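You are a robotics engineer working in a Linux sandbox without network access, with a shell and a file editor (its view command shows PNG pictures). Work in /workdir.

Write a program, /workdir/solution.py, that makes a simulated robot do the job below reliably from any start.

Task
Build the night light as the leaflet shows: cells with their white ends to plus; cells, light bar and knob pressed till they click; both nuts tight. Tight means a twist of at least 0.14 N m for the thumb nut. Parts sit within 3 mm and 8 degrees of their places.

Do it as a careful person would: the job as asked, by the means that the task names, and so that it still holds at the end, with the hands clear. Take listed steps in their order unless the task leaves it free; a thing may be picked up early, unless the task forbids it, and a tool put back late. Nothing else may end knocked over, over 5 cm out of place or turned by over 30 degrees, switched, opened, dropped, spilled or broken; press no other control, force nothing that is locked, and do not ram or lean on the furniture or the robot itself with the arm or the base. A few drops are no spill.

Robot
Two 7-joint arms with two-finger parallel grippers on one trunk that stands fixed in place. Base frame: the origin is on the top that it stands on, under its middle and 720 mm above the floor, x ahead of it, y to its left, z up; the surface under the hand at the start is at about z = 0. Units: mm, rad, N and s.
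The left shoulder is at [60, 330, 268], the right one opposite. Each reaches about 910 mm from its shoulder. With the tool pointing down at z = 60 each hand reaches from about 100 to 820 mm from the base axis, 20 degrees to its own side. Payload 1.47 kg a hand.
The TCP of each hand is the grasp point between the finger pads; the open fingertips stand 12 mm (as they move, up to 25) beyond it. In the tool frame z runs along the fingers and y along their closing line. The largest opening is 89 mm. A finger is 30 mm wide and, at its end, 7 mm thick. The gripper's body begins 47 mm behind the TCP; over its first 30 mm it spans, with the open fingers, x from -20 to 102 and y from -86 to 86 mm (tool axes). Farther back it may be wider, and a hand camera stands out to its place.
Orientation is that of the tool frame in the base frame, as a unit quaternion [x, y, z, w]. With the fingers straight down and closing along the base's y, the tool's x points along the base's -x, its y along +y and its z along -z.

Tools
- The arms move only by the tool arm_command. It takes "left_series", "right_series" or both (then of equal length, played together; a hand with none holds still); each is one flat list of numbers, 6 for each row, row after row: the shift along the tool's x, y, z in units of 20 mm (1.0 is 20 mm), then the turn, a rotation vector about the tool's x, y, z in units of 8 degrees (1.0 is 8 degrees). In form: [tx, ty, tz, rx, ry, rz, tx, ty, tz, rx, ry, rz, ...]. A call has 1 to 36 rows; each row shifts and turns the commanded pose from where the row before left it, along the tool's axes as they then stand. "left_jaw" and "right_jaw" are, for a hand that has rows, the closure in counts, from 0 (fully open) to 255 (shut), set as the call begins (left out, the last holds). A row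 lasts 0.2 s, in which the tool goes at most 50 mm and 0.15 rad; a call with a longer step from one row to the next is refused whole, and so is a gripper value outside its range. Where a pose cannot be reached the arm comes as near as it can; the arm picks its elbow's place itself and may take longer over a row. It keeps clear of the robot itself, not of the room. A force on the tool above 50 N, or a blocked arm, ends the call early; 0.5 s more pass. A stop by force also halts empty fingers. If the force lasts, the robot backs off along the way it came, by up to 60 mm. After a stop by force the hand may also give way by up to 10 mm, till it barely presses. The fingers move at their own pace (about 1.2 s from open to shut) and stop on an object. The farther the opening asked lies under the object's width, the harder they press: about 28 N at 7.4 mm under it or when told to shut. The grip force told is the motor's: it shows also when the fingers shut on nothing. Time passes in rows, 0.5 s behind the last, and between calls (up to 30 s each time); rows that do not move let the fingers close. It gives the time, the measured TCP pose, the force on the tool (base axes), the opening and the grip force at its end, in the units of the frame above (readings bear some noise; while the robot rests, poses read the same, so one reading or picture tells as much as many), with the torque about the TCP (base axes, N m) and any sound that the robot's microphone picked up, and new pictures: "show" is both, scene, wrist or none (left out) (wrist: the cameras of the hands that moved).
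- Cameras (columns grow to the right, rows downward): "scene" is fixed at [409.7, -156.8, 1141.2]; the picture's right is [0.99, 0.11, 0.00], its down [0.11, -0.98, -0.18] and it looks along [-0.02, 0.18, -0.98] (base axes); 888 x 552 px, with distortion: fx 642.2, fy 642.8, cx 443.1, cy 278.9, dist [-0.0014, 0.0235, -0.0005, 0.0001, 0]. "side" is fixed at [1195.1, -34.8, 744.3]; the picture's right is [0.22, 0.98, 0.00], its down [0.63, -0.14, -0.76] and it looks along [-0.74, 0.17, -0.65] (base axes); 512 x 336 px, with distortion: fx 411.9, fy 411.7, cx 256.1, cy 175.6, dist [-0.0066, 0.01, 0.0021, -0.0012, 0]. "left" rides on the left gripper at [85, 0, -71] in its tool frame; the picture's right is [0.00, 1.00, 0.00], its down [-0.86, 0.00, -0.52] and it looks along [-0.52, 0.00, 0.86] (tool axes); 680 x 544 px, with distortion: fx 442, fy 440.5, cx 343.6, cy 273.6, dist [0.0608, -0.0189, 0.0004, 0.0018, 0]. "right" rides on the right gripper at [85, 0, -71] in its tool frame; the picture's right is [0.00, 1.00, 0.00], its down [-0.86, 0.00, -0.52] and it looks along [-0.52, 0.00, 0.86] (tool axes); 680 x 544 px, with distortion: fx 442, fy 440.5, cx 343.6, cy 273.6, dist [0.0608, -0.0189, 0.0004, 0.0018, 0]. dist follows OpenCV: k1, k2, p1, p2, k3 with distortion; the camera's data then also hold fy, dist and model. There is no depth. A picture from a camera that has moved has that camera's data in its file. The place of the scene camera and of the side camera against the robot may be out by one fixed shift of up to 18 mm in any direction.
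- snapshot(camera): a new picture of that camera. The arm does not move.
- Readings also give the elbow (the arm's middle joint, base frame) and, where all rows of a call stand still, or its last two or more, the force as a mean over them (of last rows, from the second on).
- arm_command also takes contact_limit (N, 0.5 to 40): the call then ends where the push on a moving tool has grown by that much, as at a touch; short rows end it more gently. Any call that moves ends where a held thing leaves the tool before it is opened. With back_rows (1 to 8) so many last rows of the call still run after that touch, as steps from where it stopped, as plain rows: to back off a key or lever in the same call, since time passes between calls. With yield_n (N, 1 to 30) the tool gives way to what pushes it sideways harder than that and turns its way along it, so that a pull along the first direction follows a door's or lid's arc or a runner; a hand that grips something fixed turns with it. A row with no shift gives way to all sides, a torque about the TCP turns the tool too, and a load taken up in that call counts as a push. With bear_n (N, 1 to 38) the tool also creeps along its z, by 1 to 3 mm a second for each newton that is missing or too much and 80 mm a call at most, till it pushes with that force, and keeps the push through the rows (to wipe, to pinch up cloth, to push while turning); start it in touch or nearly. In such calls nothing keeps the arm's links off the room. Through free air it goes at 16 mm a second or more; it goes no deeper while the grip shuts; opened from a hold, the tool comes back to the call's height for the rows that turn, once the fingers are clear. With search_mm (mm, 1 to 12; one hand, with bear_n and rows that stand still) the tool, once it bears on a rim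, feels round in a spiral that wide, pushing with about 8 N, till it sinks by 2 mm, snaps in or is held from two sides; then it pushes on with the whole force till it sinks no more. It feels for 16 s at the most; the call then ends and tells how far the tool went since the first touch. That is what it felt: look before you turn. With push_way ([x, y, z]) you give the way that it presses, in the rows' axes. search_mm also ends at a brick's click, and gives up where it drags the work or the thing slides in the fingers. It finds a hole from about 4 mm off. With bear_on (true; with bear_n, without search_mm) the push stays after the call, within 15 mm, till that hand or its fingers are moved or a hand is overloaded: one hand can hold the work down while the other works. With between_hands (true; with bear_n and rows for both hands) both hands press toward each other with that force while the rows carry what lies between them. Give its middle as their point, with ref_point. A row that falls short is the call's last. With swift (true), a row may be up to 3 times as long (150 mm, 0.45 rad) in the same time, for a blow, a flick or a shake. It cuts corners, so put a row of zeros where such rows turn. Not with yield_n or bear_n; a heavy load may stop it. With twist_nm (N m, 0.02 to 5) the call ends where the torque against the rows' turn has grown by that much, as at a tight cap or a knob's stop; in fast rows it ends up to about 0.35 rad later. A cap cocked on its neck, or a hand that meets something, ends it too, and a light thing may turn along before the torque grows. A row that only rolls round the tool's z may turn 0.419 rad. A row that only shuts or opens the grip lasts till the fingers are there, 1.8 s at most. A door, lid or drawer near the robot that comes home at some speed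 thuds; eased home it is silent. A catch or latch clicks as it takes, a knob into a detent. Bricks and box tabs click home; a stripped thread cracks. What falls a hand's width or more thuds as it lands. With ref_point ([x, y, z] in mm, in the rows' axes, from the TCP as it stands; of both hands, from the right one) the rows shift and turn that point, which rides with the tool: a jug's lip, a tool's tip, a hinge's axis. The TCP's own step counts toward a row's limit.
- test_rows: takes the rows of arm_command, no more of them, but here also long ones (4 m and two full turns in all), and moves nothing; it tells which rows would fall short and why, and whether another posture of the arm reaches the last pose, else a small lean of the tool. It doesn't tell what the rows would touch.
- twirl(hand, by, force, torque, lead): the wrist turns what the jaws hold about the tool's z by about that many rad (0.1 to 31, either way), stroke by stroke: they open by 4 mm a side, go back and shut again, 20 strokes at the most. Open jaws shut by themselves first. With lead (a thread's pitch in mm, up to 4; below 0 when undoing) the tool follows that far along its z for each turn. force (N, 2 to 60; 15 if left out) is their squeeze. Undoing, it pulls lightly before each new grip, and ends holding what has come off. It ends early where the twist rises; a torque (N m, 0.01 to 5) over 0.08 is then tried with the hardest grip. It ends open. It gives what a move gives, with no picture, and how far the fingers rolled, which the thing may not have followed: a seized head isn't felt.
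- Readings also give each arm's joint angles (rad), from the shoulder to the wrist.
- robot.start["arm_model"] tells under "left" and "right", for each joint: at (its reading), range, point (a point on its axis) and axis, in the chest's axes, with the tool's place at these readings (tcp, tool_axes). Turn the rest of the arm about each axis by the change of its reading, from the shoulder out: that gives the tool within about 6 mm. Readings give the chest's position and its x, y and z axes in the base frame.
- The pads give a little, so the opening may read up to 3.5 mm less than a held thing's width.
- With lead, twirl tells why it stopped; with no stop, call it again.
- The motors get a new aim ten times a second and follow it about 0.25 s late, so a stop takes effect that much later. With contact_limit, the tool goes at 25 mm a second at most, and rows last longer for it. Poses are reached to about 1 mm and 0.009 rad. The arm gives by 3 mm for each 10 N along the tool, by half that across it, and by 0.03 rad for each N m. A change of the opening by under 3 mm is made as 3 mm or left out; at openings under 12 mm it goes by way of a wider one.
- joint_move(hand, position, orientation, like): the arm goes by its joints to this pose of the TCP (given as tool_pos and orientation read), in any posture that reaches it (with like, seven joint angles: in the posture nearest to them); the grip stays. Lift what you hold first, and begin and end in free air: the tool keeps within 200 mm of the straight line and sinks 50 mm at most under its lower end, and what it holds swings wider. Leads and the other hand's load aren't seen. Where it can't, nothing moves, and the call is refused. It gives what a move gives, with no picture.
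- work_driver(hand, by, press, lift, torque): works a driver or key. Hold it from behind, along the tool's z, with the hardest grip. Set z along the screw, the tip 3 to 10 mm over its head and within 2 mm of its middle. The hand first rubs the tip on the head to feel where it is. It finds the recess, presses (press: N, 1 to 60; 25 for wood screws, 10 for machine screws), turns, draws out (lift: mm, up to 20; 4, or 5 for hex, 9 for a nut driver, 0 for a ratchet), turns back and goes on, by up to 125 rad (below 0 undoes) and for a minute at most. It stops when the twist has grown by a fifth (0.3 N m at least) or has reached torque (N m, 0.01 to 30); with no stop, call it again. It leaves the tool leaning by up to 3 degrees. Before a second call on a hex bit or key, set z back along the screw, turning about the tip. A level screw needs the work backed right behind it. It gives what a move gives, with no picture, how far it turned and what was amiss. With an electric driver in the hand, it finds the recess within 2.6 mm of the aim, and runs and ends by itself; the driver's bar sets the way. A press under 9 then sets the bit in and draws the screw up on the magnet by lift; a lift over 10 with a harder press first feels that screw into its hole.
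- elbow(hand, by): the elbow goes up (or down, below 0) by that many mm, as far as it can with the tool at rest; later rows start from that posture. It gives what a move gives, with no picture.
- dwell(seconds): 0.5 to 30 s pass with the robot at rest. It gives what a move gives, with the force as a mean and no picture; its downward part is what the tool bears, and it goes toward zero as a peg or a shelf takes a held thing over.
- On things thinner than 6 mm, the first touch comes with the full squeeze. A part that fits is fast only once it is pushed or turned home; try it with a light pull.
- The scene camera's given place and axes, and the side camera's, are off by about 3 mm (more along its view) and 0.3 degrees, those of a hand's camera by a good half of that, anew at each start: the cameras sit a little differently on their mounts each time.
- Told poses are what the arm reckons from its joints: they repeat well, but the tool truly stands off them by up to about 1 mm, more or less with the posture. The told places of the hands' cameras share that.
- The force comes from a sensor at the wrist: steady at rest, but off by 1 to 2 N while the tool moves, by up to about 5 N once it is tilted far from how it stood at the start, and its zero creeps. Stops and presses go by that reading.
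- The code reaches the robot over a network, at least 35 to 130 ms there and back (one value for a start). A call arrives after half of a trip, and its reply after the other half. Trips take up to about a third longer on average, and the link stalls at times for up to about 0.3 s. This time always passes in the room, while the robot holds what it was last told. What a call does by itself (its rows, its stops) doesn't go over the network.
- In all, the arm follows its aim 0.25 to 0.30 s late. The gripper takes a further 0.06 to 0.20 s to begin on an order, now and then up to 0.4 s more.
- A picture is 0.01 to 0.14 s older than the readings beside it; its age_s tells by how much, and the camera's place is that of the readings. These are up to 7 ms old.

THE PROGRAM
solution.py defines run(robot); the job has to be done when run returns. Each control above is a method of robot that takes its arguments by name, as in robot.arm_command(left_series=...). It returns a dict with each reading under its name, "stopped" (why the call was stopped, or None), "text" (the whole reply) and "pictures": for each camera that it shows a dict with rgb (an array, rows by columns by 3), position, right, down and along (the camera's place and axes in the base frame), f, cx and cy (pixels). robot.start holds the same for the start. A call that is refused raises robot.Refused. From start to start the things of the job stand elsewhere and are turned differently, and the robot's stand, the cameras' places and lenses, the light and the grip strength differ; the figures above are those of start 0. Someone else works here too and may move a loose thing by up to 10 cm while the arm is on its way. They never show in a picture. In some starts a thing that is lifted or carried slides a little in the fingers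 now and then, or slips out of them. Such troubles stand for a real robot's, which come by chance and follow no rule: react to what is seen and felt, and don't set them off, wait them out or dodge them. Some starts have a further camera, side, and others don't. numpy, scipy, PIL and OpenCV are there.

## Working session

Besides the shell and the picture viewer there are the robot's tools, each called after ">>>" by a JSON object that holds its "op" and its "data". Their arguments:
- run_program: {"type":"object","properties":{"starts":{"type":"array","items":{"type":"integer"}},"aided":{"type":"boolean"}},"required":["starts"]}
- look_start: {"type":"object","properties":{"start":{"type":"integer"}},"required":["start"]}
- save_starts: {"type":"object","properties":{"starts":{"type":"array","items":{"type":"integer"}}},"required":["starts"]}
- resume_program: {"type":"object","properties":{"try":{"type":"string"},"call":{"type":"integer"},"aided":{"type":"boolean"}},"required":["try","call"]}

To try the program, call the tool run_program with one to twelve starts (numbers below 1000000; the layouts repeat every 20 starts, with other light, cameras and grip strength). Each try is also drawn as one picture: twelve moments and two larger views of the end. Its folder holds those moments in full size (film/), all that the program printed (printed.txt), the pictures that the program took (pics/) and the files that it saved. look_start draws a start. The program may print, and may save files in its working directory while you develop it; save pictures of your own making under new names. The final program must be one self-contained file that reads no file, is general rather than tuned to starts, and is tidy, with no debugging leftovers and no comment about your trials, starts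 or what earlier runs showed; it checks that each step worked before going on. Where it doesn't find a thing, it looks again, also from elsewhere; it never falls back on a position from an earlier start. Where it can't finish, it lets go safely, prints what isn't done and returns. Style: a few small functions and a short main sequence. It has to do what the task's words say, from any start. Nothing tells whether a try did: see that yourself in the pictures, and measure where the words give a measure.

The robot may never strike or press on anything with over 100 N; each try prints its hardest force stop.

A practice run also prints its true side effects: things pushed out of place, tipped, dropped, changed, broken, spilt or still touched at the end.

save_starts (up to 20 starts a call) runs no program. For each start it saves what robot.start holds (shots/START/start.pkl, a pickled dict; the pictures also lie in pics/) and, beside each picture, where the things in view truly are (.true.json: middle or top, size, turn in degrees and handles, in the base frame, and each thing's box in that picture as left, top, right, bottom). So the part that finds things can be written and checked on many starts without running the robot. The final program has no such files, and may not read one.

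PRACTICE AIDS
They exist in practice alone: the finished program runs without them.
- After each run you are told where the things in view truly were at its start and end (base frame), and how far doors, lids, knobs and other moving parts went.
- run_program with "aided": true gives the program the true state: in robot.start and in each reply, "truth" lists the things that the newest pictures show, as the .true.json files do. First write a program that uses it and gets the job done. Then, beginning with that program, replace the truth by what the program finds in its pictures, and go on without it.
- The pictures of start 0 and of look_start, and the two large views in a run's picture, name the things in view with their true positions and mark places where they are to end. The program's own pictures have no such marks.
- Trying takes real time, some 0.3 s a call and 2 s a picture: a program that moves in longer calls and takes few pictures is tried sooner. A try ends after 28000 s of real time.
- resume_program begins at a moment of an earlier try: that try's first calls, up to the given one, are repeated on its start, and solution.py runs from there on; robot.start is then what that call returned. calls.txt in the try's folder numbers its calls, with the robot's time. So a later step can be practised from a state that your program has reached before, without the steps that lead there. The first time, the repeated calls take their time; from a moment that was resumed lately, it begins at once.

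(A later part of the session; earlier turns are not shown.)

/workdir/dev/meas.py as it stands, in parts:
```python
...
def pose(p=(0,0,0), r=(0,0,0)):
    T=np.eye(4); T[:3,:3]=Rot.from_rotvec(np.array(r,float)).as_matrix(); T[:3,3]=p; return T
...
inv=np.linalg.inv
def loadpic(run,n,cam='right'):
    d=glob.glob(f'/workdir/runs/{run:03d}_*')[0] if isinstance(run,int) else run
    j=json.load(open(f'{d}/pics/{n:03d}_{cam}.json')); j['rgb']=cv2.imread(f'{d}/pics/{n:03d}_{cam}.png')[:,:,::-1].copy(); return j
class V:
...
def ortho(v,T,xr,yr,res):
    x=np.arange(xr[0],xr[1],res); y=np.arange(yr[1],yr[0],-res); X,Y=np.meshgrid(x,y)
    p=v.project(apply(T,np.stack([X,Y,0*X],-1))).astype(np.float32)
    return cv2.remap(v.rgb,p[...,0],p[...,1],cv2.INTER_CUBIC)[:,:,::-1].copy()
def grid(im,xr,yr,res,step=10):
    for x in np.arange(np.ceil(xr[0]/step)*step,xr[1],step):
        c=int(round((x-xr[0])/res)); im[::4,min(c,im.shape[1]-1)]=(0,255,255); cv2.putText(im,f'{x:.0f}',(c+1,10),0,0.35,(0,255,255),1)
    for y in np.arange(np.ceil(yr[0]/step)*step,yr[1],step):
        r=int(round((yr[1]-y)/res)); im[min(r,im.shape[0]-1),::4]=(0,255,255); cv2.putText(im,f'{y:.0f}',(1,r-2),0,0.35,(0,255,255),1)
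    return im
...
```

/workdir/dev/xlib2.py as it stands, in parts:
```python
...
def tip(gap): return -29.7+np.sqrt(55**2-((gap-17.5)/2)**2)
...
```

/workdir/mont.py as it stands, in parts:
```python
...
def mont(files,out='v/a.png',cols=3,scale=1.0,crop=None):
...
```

View /workdir/v/b.png

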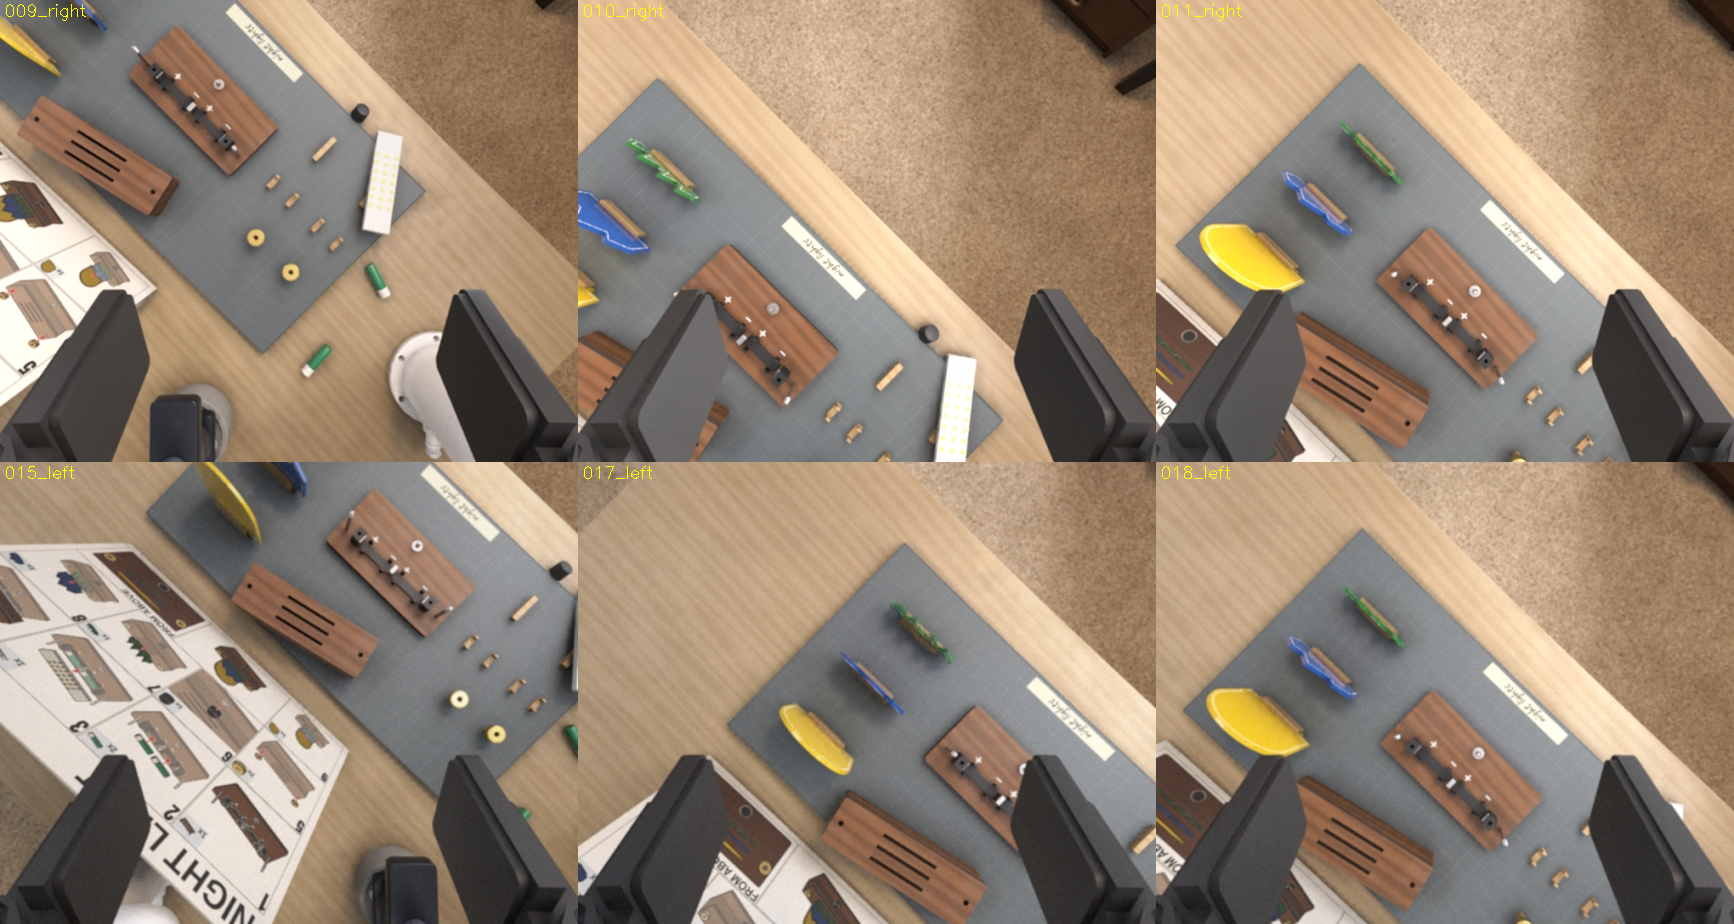

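View /workdir/v/a.png

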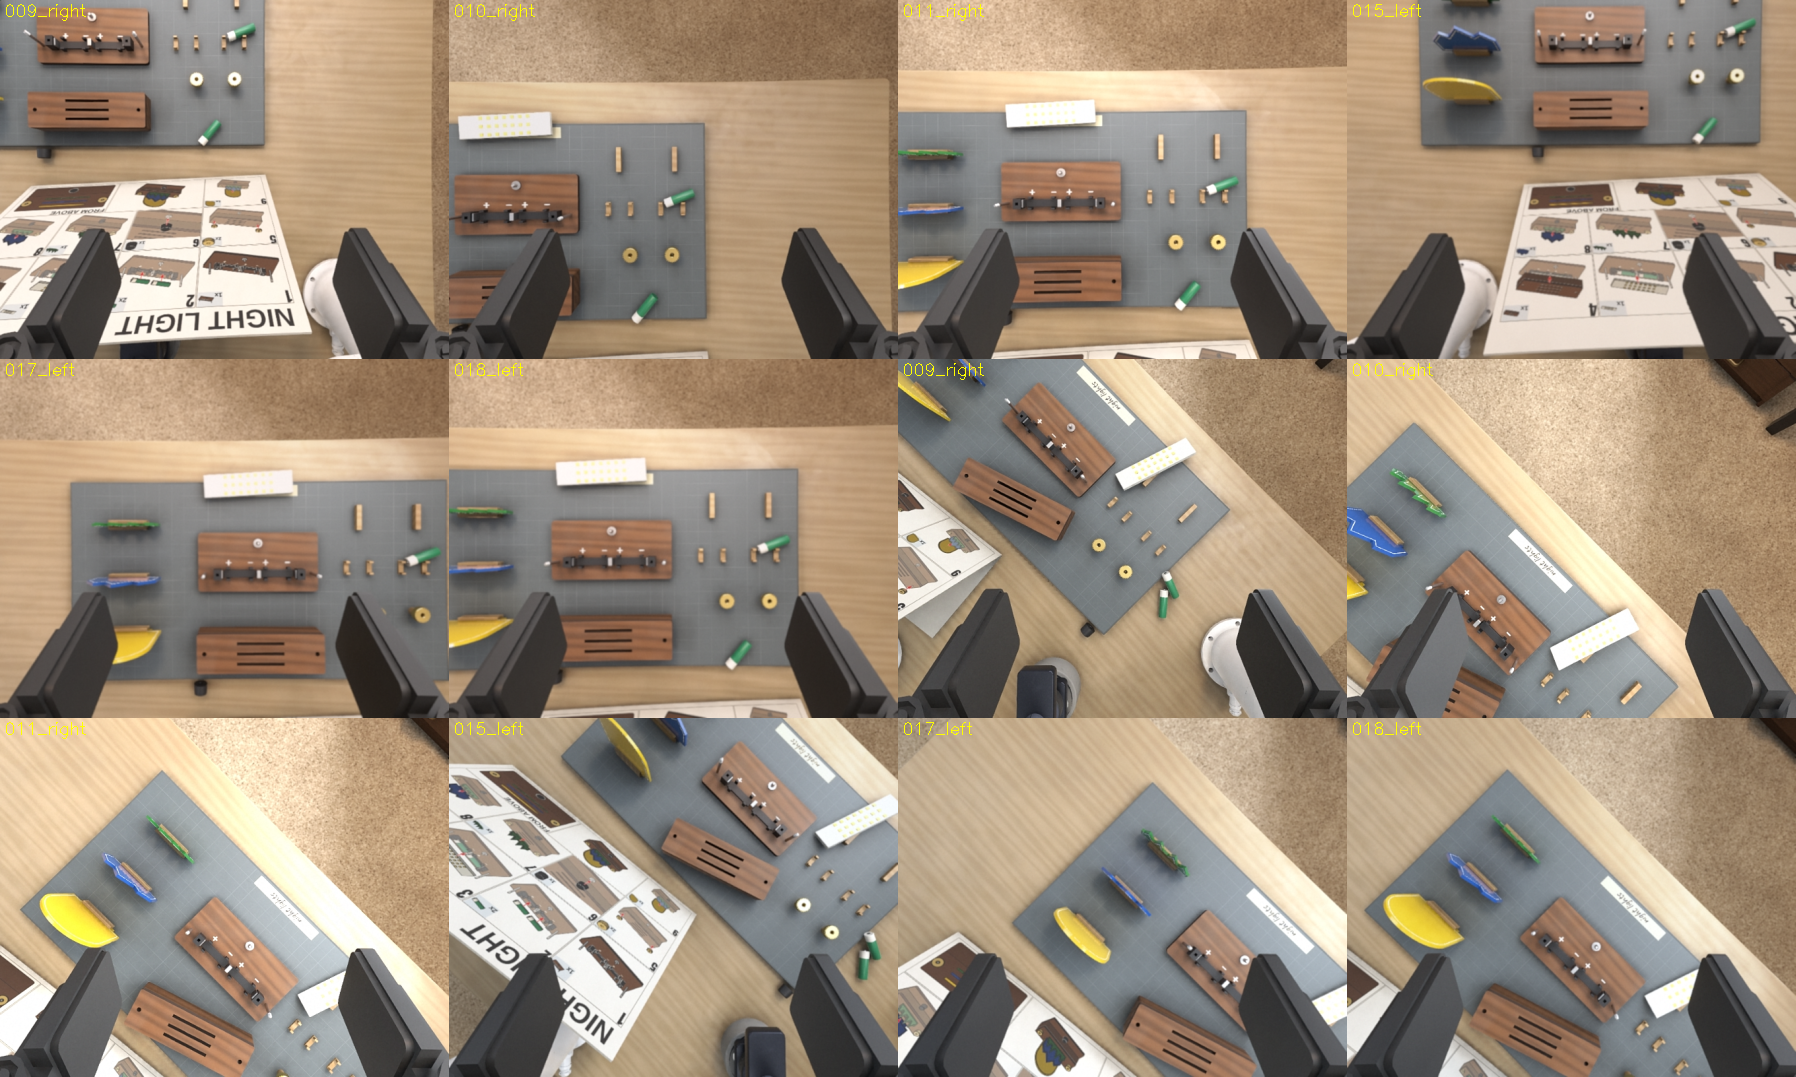

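```bash
cd /workdir; ls runs/004_start6/pics | grep png | tr '\n' ' '; python mont.py 4 98:left,100:left,102:left,104:left,106:left,108:left,110:left 4 0.68; cp v/a.png v/b.png;  python mont.py 4 82,84,86,88,90,92,94 4 0.68 0,270,680,544
```

```text
000_left.png 000_right.png 000_scene.png 000_side.png 082_right.png 084_right.png 085_right.png 086_right.png 088_right.png 089_right.png 090_right.png 092_right.png 093_right.png 094_right.png 098_left.png 101_left.png 103_left.png 106_left.png 108_left.png 110_left.png 
```

View /workdir/v/b.png

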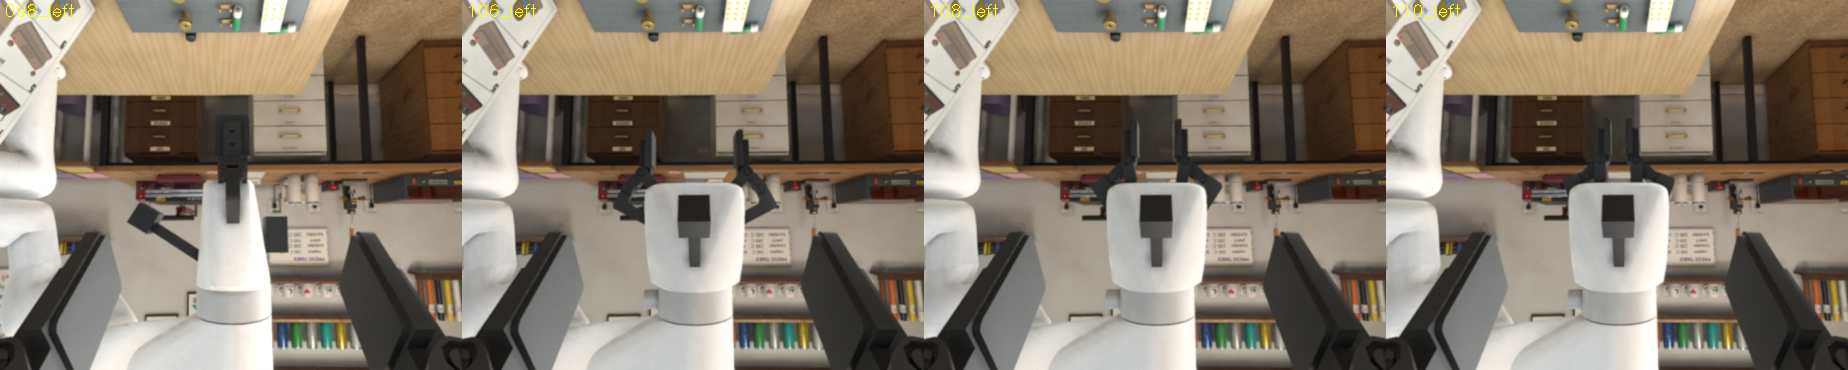

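View /workdir/v/a.png

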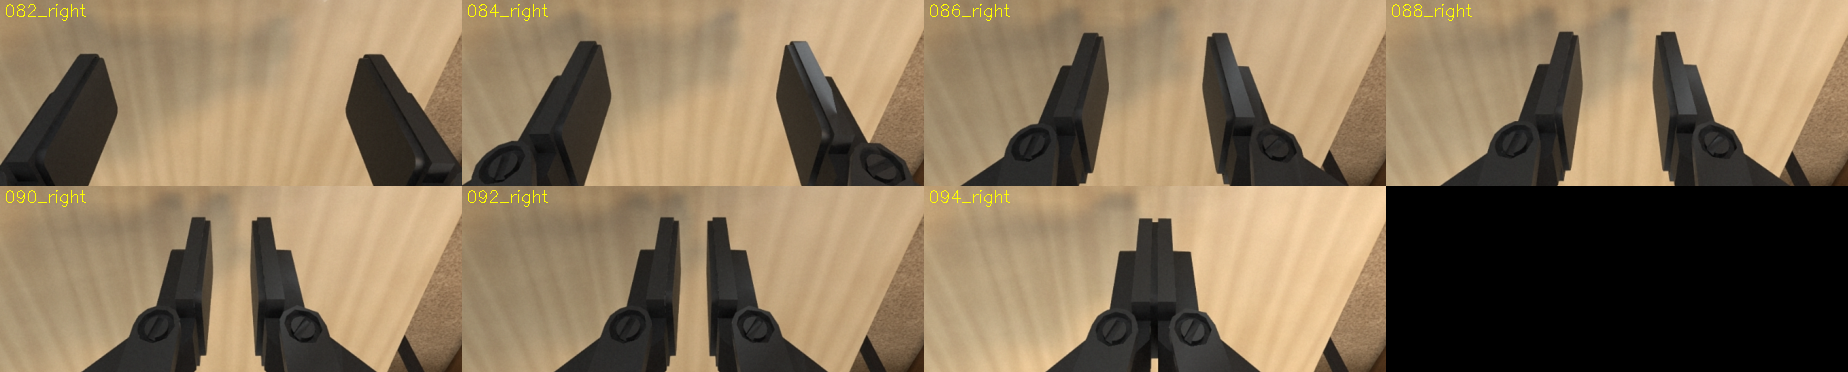

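```bash
cd /workdir; cat > dev/h1.py <<'E'
import sys; sys.path.insert(0,'dev')
from meas import *
MOUNT=np.eye(4); a=np.arctan2(.52,.86)
v=V(loadpic(4,94)); print(v.j.keys(), v.j['right'],v.j['down'],v.j['along'])
import pickle
d=pickle.load(open('shots/0/start.pkl','rb')); p=d['pictures']['right']; print({k:v for k,v in p.items() if k!='rgb'},d['right_tool_pos'],d['right_orientation'])
for n,cam in((98,'left'),(101,'left'),(103,'left'),(106,'left'),(110,'left')):
    print(n,loadpic(4,n,cam)['position'])
E
python dev/h1.py; grep -n -i 'r go\|r grip\|r ' runs/004_start6/printed.txt | tail -12 | cut -c1-150; python mont.py 4 98:left,101:left,103:left,106:left,108:left,110:left 3 2.2 200,150,460,400
```

```text
dict_keys(['position', 'right', 'down', 'along', 'f', 'cx', 'cy', 'fy', 'dist', 'model', 'age_s', 'rgb']) [1.0, 0.0042, 0.0015] [0.0028, -0.8552, 0.5183] [0.0035, -0.5183, -0.8552]
{'position': array([ 294.8, -264.3,  396.9]), 'right': array([ 8.e-04,  1.e+00, -2.e-04]), 'down': array([ 8.564e-01, -7.000e-04,  5.163e-01]), 'along': array([ 5.163e-01, -5.000e-04, -8.564e-01]), 'f': 442.0, 'cx': 343.6, 'cy': 273.6, 'fy': 440.5, 'dist': array([ 0.0608, -0.0189,  0.0004,  0.0018,  0.    ]), 'model': 'radial', 'age_s': 0.044} [380.1, -264.1, 325.7] [0.0, 1.0, 0.0, 0.0]
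98 [519.4, 339.0, 377.2]
101 [519.1, 338.6, 377.4]
103 [519.1, 338.6, 377.4]
106 [519.1, 338.6, 377.4]
110 [519.1, 338.6, 377.4]
108:right go [ 600 -250   60] err [0.4 0.5 0.6] [0. 0. 0.] q [ 0.368  0.485 -0.239  1.916  0.157  0.757 -1.532] gap 16.1 F [0.5 0.1 0.2] t 113.8 
110:right go [ 600 -250   60] err [0.4 0.5 0.5] [0. 0. 0.] q [ 0.368  0.485 -0.239  1.916  0.157  0.757 -1.532] gap 10.8 F [0.4 0.  0.1] t 115.9 
112:right go [ 600 -250   60] err [-0.4 -0.2 -0.4] [0. 0. 0.] q [ 0.368  0.485 -0.239  1.922  0.157  0.754 -1.534] gap 5.9 F [ 0.7 -0.2  0.1] t 117.9 
114:right go [ 600 -250   60] err [-0.4 -0.3 -0.4] [0. 0. 0.] q [ 0.368  0.485 -0.239  1.922  0.157  0.754 -1.534] gap 0.0 F [ 0.8 -0.1  0.2] t 119.9 
116:right go [520  20 290] err [ 0.4  0.8 -0.6] [-0.46  0.11 -0.11] q [ 0.546  0.368  0.138  1.388 -0.056  1.396 -2.454] gap 88.9 F [ 0.5 -0.6 -0.6] t
117:left go [520 330 340] err [ 0.4 -0.6 -0.7] [0.16 0.16 0.  ] q [ 0.133 -0.061 -0.126  1.787 -0.009  1.417  1.578] gap 88.9 F [-0.2  0.1 -0.1] t 125
118:left go [520 230 400] err [-0.6  1.   0.5] [-0.01 -0.32 -0.11] q [ 0.052 -0.033 -0.253  1.803  0.869  1.597  1.285] gap 88.9 F [ 0.2 -0.2 -0.6] t 
119:right go [520.4  20.8 289.4] err [ 0.1 -0.1 -0.1] [0.   0.   0.23] q [ 0.545  0.368  0.14   1.389 -0.056  1.395 -2.457] gap 39.9 F [ 0.5 -0.1 -0.2
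120:right go [520.5  20.7 289.3] err [ 0.   0.  -0.1] [0. 0. 0.] q [ 0.545  0.368  0.14   1.389 -0.056  1.395 -2.457] gap 15.0 F [ 0.4 -0.1 -0.3] t 13
121:right go [520  20 290] err [-0.2  0.2  0.8] [ 0.32 -0.    0.08] q [ 0.712  0.353 -0.08   1.407  0.033  1.381 -0.942] gap 88.9 F [ 0.4 -0.3 -0.2] t
122:right go [519.8  20.2 290.8] err [ 0.1 -0.1 -0.1] [0. 0. 0.] q [ 0.712  0.353 -0.08   1.407  0.033  1.381 -0.942] gap 39.9 F [ 0.4 -0.3 -0.4] t 14
123:right go [519.9  20.1 290.7] err [0. 0. 0.] [0. 0. 0.] q [ 0.712  0.353 -0.08   1.407  0.033  1.381 -0.942] gap 16.1 F [ 0.2 -0.3 -0.3] t 142.5 
```

View /workdir/v/a.png

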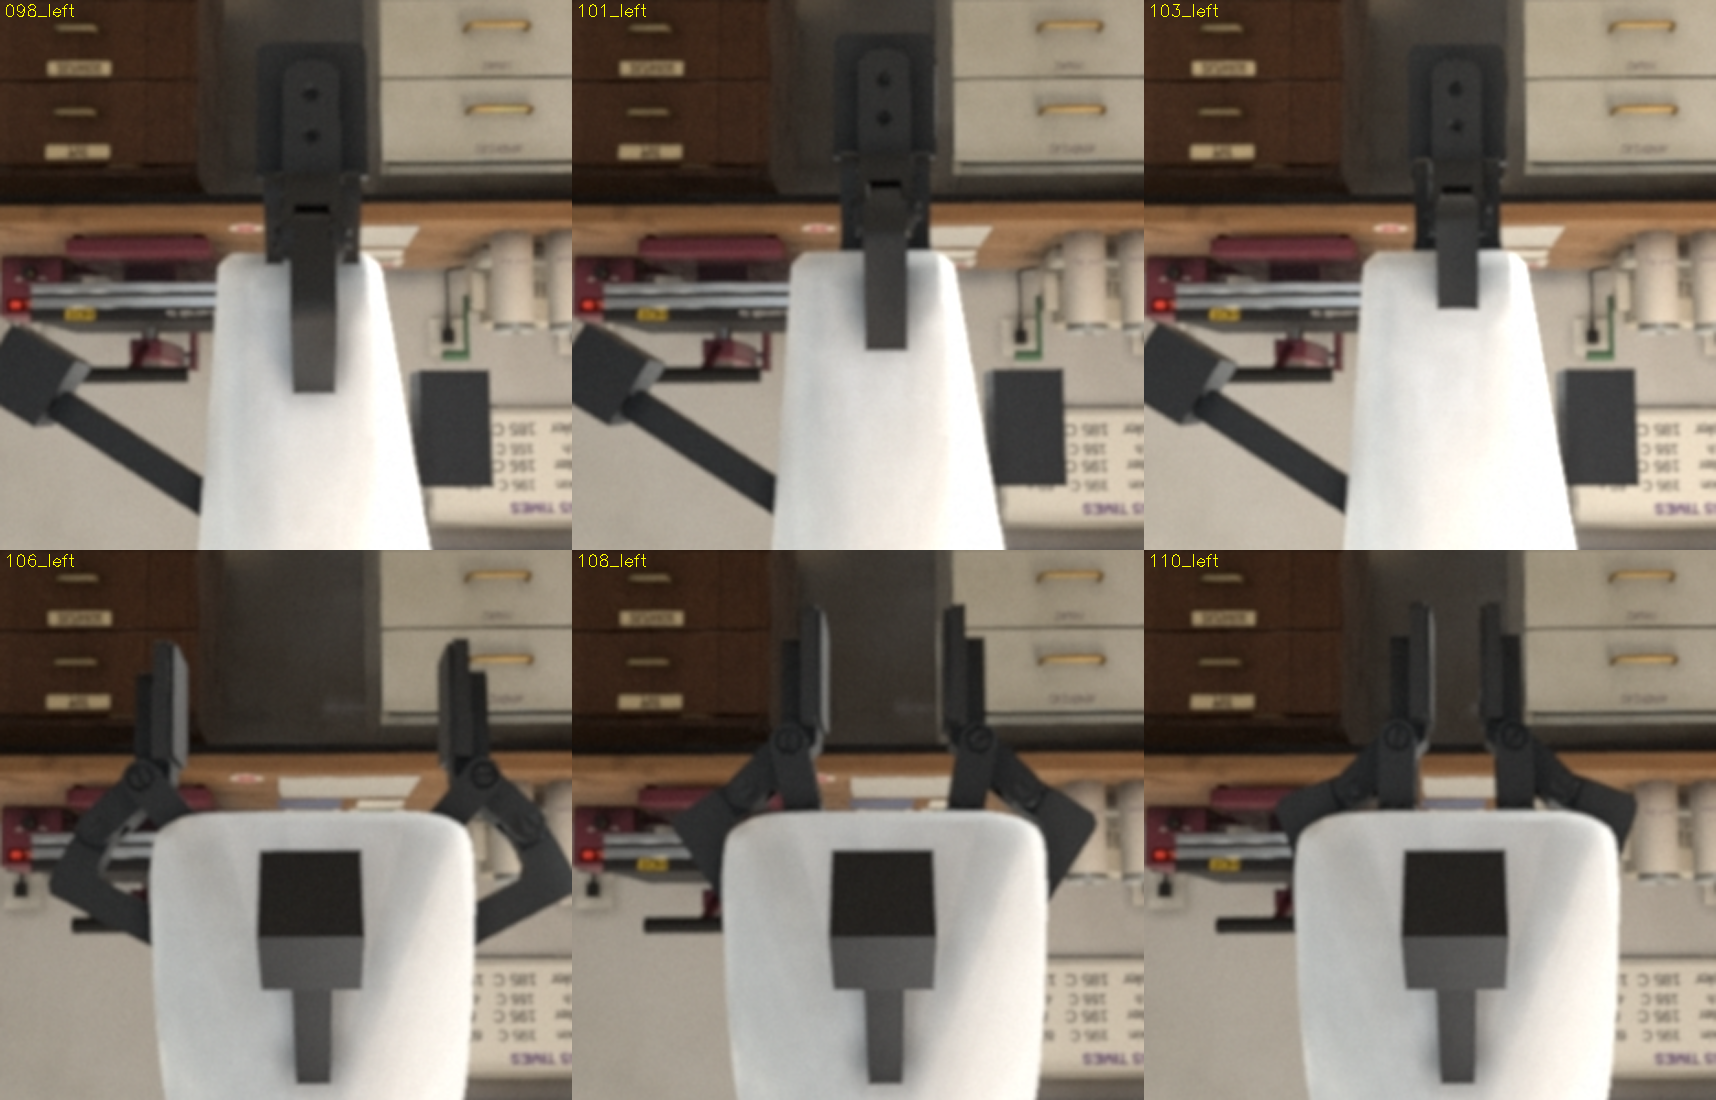

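```bash
cd /workdir; cat > dev/h2.py <<'E'
import sys; sys.path.insert(0,'dev'); sys.path.insert(0,'.')
from meas import *
import pickle
from mont import mont
M=[]
for s in range(40):
    d=pickle.load(open(f'shots/{s}/start.pkl','rb'))
    for side in('left','right'):
        p=d['pictures'][side]; T=pose(d[side+'_tool_pos'],Rot.from_quat(d[side+'_orientation']).as_rotvec()); C=inv(T)@V(p).told
        M.append([*C[:3,3],*C[:3,2],*C[:3,0],p['f'],p['cx'],p['cy'],p['dist'][0]])
M=np.array(M); print(M.mean(0).round(4),M.std(0).round(4),M.min(0).round(3),M.max(0).round(3),sep='\n')
B=pose([490,100,0],[0,0,np.pi/2]); ims=[]
for (run,n,vv) in((3,34,-90),(3,34,-5),(3,34,80),(7,105,80),(7,75,-5),(3,36,80)):
    v=V(loadpic(run,n,'left')); T=B@pose([205,vv-2,10],[np.pi/2,0,0]); xr=(-60,60); yr=(-5,122)
    ims.append(grid(ortho(v,T,xr,yr,0.22),xr,yr,0.22))
mont(ims,cols=3)
E
python dev/h2.py
```

```text
[ 8.50660e+01 -1.01200e-01 -7.04996e+01 -5.17000e-01 -0.00000e+00
  8.56000e-01  2.00000e-04  1.00000e+00  1.00000e-04  4.42000e+02
  3.43600e+02  2.73600e+02  6.08000e-02]
[3.527e-01 3.844e-01 6.494e-01 9.000e-04 9.000e-04 5.000e-04 1.000e-03
 0.000e+00 9.000e-04 0.000e+00 0.000e+00 0.000e+00 0.000e+00]
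[ 8.4240e+01 -8.6100e-01 -7.1671e+01 -5.1900e-01 -3.0000e-03  8.5500e-01
 -2.0000e-03  1.0000e+00 -2.0000e-03  4.4200e+02  3.4360e+02  2.7360e+02
  6.1000e-02]
[ 8.5899e+01  7.4000e-01 -6.9500e+01 -5.1500e-01  2.0000e-03  8.5700e-01
  2.0000e-03  1.0000e+00  2.0000e-03  4.4200e+02  3.4360e+02  2.7360e+02
  6.1000e-02]
```

View /workdir/v/a.png

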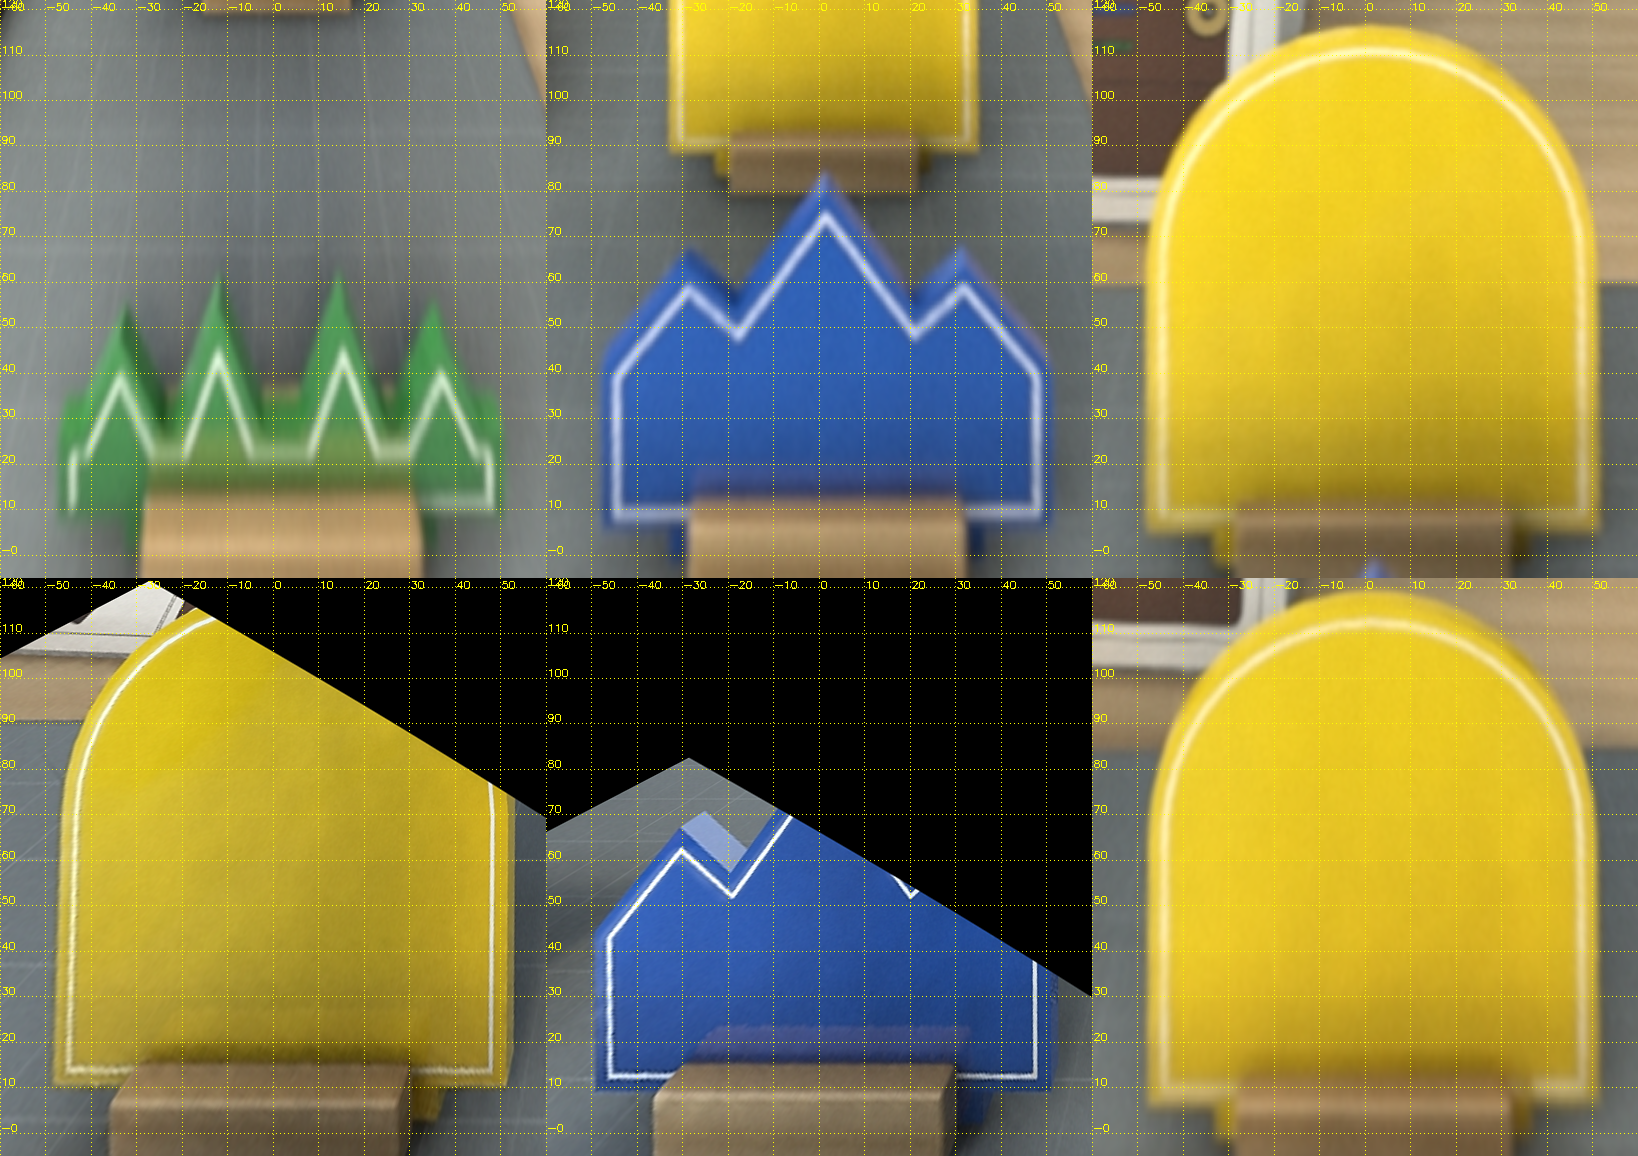

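```bash
cd /workdir; cat > dev/h3.py <<'E'
import sys,re,glob; sys.path.insert(0,'dev'); sys.path.insert(0,'.')
from meas import *
a=np.arcsin(.517); MOUNT=np.eye(4); MOUNT[:3,:3]=np.column_stack([[0,1,0],[-np.cos(a),0,-np.sin(a)],[-np.sin(a),0,np.cos(a)]]); MOUNT[:3,3]=[85,0,-70.5]
for s in (41,45):
    d=f'runs/008_start{s}'; L=open(d+'/printed.txt').read().split('\n')
    P=[np.array(re.findall(r'\[([^\]]*)\]',L[i-1])[1].split(),float) for i,l in enumerate(L) if l.startswith('SHOT')]
    fs=[f for f in sorted(glob.glob(d+'/pics/*_[lr]*.json')) if '/000_' not in f and 'true' not in f]
    for f,p in list(zip(fs,P))[:14]:
        n,c=f.split('/')[-1][:-5].split('_'); T=V(loadpic(d,int(n),c)).told@inv(MOUNT); e=p-T[:3,3]
        print(s,n,c,'world',e.round(1),'tool',(e@T[:3,:3]).round(1))
E
python dev/h3.py
```

```text
41 009 right world [ 0.3 -0.  -0.5] tool [-0.   0.   0.6]
41 010 right world [-0.1 -0.4 -0.7] tool [-0.4  0.4  0.5]
41 011 right world [ 0.1 -0.2 -0.5] tool [-0.2  0.2  0.5]
41 015 left world [ 0.4 -0.3  0.6] tool [ 0.7  0.3 -0.3]
41 017 left world [ 0.6 -0.3  0.9] tool [ 0.9  0.3 -0.5]
41 018 left world [ 0.6 -0.6  0.8] tool [ 0.9  0.6 -0.3]
41 024 right world [-0.1 -0.2 -0.5] tool [-0.3  0.   0.5]
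41 026 right world [-0.2 -0.4 -0.5] tool [-0.4 -0.1  0.5]
41 030 right world [-0.1 -0.2 -0.5] tool [-0.2  0.2  0.5]
41 031 right world [ 0.2 -0.2 -0.7] tool [ 0.3 -0.   0.7]
41 035 right world [ 0.1 -0.3 -0.6] tool [-0.   0.3  0.6]
41 036 right world [ 0.2 -0.2 -0.7] tool [0.3 0.2 0.7]
41 040 right world [-0.1 -0.4 -0.6] tool [-0.3  0.3  0.6]
41 041 right world [-0.2 -0.2 -0.5] tool [-0.1  0.3  0.5]
45 009 right world [ 0.4  0.3 -0.4] tool [ 0.2 -0.3  0.6]
45 010 right world [ 0.2  0.3 -0.7] tool [-0.1 -0.3  0.7]
45 011 right world [ 0.   0.1 -0.5] tool [-0.2 -0.1  0.5]
45 015 left world [-0.2  0.3  0.3] tool [ 0.  -0.3 -0.3]
45 017 left world [0.1 0.4 0.5] tool [ 0.4 -0.4 -0.4]
45 018 left world [-0.2  0.7  0.6] tool [ 0.1 -0.7 -0.6]
45 024 right world [ 0.2  0.2 -0.4] tool [ 0.2 -0.2  0.4]
45 028 right world [ 0.3 -0.  -0.6] tool [0.3 0.  0.6]
45 030 right world [ 0.   0.3 -0.8] tool [-0.1 -0.3  0.8]
45 034 right world [ 0.3  0.4 -0.6] tool [ 0.3 -0.4  0.6]
45 037 right world [-0.1  0.1 -0.9] tool [-0.  -0.1  0.9]
45 039 right world [ 0.2  0.3 -0.7] tool [ 0.2 -0.2  0.7]
45 042 right world [ 0.1 -0.  -0.6] tool [0.1 0.  0.6]
45 044 right world [ 0.2  0.1 -0.8] tool [0.1 0.2 0.8]
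```

```bash
cd /workdir
cat > dev/h4.py <<'E'
import sys,glob; sys.path.insert(0,'dev'); sys.path.insert(0,'.')
from meas import *
from mont import mont
B=pose([490,100,10],[0,0,np.pi/2]); ims=[]
d='runs/008_start51'; L=[l for l in open(d+'/printed.txt') if l.startswith('SHOT')]
fs=[f for f in sorted(glob.glob(d+'/pics/*_[lr]*.json')) if '/000_' not in f and 'true' not in f]
for f,l in zip(fs,L): print(f[-14:-5],l[5:28],end=' | ')
def ld(f): n,c=f.split('/')[-1][:-5].split('_'); return V(loadpic(d,int(n),c))
mont([f[:-4]+'png' for f,l in zip(fs,L) if 'nut' in l or 'cell' in l or 'bar' in l][:12],cols=4,scale=0.68)
E
python dev/h4.py
```

```text
009_right survey right [-197.9, - | 010_right survey right [-0.8, -28 | 011_right survey right [59.0, -28 | /015_left survey left [-207.0, 28 | /017_left survey left [-12.9, 241 | /018_left survey left [13.3, 214. | 024_right hover slotted cover rig | 028_right hover battery cell righ | 029_right close battery cell righ | 033_right hover battery cell righ | 035_right close battery cell righ | 039_right hover light bar right [ | 040_right close light bar right [ | 044_right hover thumb nut right [ | 045_right close thumb nut right [ | 049_right hover thumb nut right [ | 050_right close thumb nut right [ | 054_right hover dimmer knob right | 058_right hover night light base  | 059_right close night light base  | /066_left hover forest panel left | /070_left hover mountain panel le | /073_left hover sun panel left [- | 
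```

View /workdir/v/a.png

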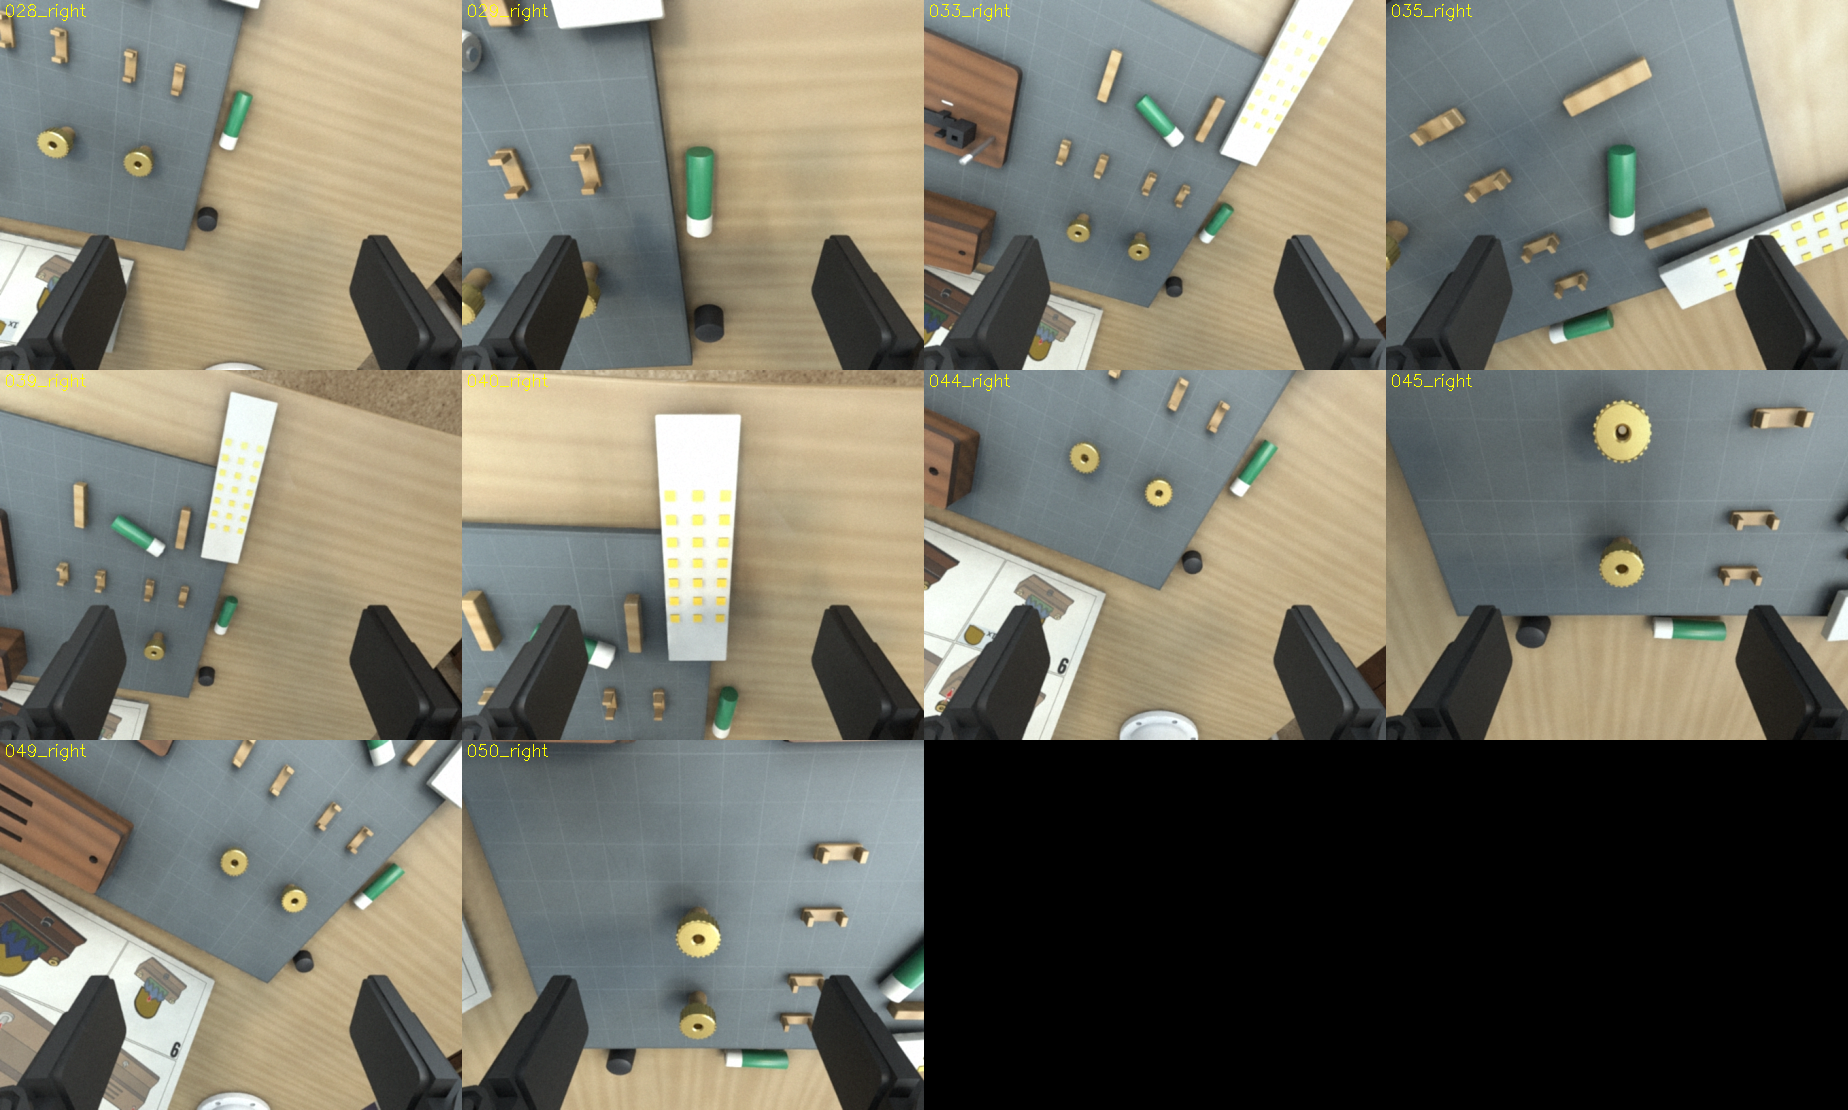

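```bash
cd /workdir; cat dev/g2.py | head -50; cat dev/g3.py | head -40; python mont.py 3 9,13,17 3 1.0 40,60,640,400; cp v/a.png v/b.png; ls runs/008_start45/pics | grep png | tail -22 | tr '\n' ' '; grep -c 'SHOT round' runs/008_start45/printed.txt
```

```text
from meas import *
vs=[V(loadpic(3,n)) for n in (5,7,8,9,11,12,14,15,16,18,19)]
def model(p):
    T=pose([p['x'],p['y'],10+p['z']],[0,0,np.radians(p['yaw'])]); o=[]
    o.append((rect(0,0,p['zt'],p['L'],p['W']),'walnut'))
    for u in (p['u1'],p['u2'],-p['u2'],-p['u1']): o.append((rect(u,p['sv'],p['sz'],p['sl'],p['sw']),'white'))
    for u in (p['u1'],-p['u2']): o.append((rect(u,p['sv'],p['sz'],p['sw'],p['sl']),'white'))
    o.append((disc(0,p['wv'],p['wz'],p['wr']),'white'))
    for s in(-1,1): o.append((rect(s*p['hu'],p['hv'],p['hz'],p['hs'],p['hs']),'dark'))
    return [(apply(T,P),k) for P,k in o]
p=dict(x=520,y=100,z=0,yaw=90,zt=10,L=190,W=94,u1=46.5,u2=12.3,sv=1.1,sz=11.6,sl=8,sw=2,wv=-30,wz=14,wr=7,hu=64,hv=18,hz=31.5,hs=4.5)
p,c=fitfree(vs,model,p,[k for k in p if k!='z'],cal=[.96,.94,.55,.0025,-.0016,-.0003],freecal=True,ranges=(4,3,2,2))
for v in vs:
    q,_=fitfree([v],model,p,['x','y','z','yaw'],cal=c,ranges=(3,2,2))
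import pickle; pickle.dump((p,c),open('base3.pkl','wb'))
cv2.imwrite('../v/a.png',overlay(vs[6],model(p),c,3)[:950])
from meas import *
import pickle
p,c=pickle.load(open('base3.pkl','rb'))
c=c.copy(); c[:3]+=np.array([0,.5165,.8563])*-0.45
def L(*ns): 
    o=[V(loadpic(3,n)) for n in ns]
    for v in o: v.T=v.told@pose(c[:3],c[3:])
    return o
def fing(v,q): return ~((q[:,1]>340)&((q[:,0]<185)|(q[:,0]>500)))
def TT(p): return pose([p['x'],p['y'],p['z']],[0,0,np.radians(p['yaw'])])
if __name__=='__main__':
    def cover(p):
        o=[(rect(0,k*p['sv'],0,p['sl'],p['sw']),'dark') for k in(-1,0,1)]+[(disc(k*p['hu'],0,0,p['hr']),'dark') for k in(-1,1)]+[(rect(0,0,0,p['L'],p['W']),'walnut')]
        return [(apply(TT(p),P),k) for P,k in o]
    vs=L(21,5,7,8,9,11)
    p=dict(x=385,y=100,z=48,yaw=90,sv=15,sl=72,sw=5,hu=84,hr=3,L=190,W=58)
    p,_=fitfree(vs,cover,p,list(p),cal=c,mask=fing); a=overlay(vs[0],cover(p),c,2)[:760,400:1000]
    def bar(p):
        o=[(rect(i*p['du'],k*p['dv'],p['lz'],p['ls'],p['lt']),'yellow') for k in(-1,0,1) for i in range(-3,4)]+[(rect(0,0,0,p['L'],p['W']),'white')]
        return [(apply(TT(p),P),k) for P,k in o]
    vs=L(26,27,29,31)
    p=dict(x=590,y=-105,z=26,yaw=90,du=12,dv=13,lz=1,ls=5,lt=5,L=140,W=36)
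    p,_=fitfree(vs,bar,p,list(p),cal=c,mask=fing); b=overlay(vs[0],bar(p),c,2)[:760,400:1000]
    def nut(p):
        o=[(disc(0,0,0,p['r']),'yellow'),(disc(0,0,0,p['h']),'dark')]
        return [(apply(TT(p),P),k) for P,k in o]
    vs=L(23,24,30)
    p=dict(x=440,y=-145,z=36,yaw=90,r=10.5,h=3)
    p,_=fitfree(vs,nut,p,['x','y','z','r','h'],cal=c,mask=fing)
    def knob(p): return [(apply(TT(p),np.vstack([disc(0,0,0,p['r']),disc(0,0,p['h'],p['r2'])])),'dark')]
    p=dict(x=440,y=-211,z=0,yaw=90,r=11,r2=11,h=16); vs=L(30,24,23)
    p,_=fitfree(vs,knob,p,['x','y','r','r2','h'],cal=c,mask=fing)
    d=overlay(vs[0],knob(p),c,4)[560:1320,0:1500]
    def cell(p):
        def cy(a,b): return np.vstack([disc(0,0,a,p['r']),disc(0,0,b,p['r'])])[:,[2,0,1]]
        return [(apply(TT(p),cy(-p['l']/2,p['m'])),'green'),(apply(TT(p),cy(p['m'],p['l']/2)),'white')]
    p=dict(x=529,y=-153,z=17,yaw=86,r=7,l=49,m=12); vs=L(26,27,29,31)
    p,_=fitfree(vs,cell,p,list(p),cal=c,mask=fing)
    e=overlay(vs[0],cell(p),c,3)[500:1260,300:900]
    cv2.imwrite('../v/a.png',np.vstack([np.hstack([a,b,e]),np.pad(d[100:600],((0,0),(0,300),(0,0)))]))
024_right.png 028_right.png 030_right.png 034_right.png 037_right.png 039_right.png 042_right.png 044_right.png 048_right.png 049_right.png 053_right.png 054_right.png 055_right.png 057_right.png 058_right.png 059_right.png 061_right.png 065_right.png 066_right.png 072_left.png 076_left.png 079_left.png 5
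```

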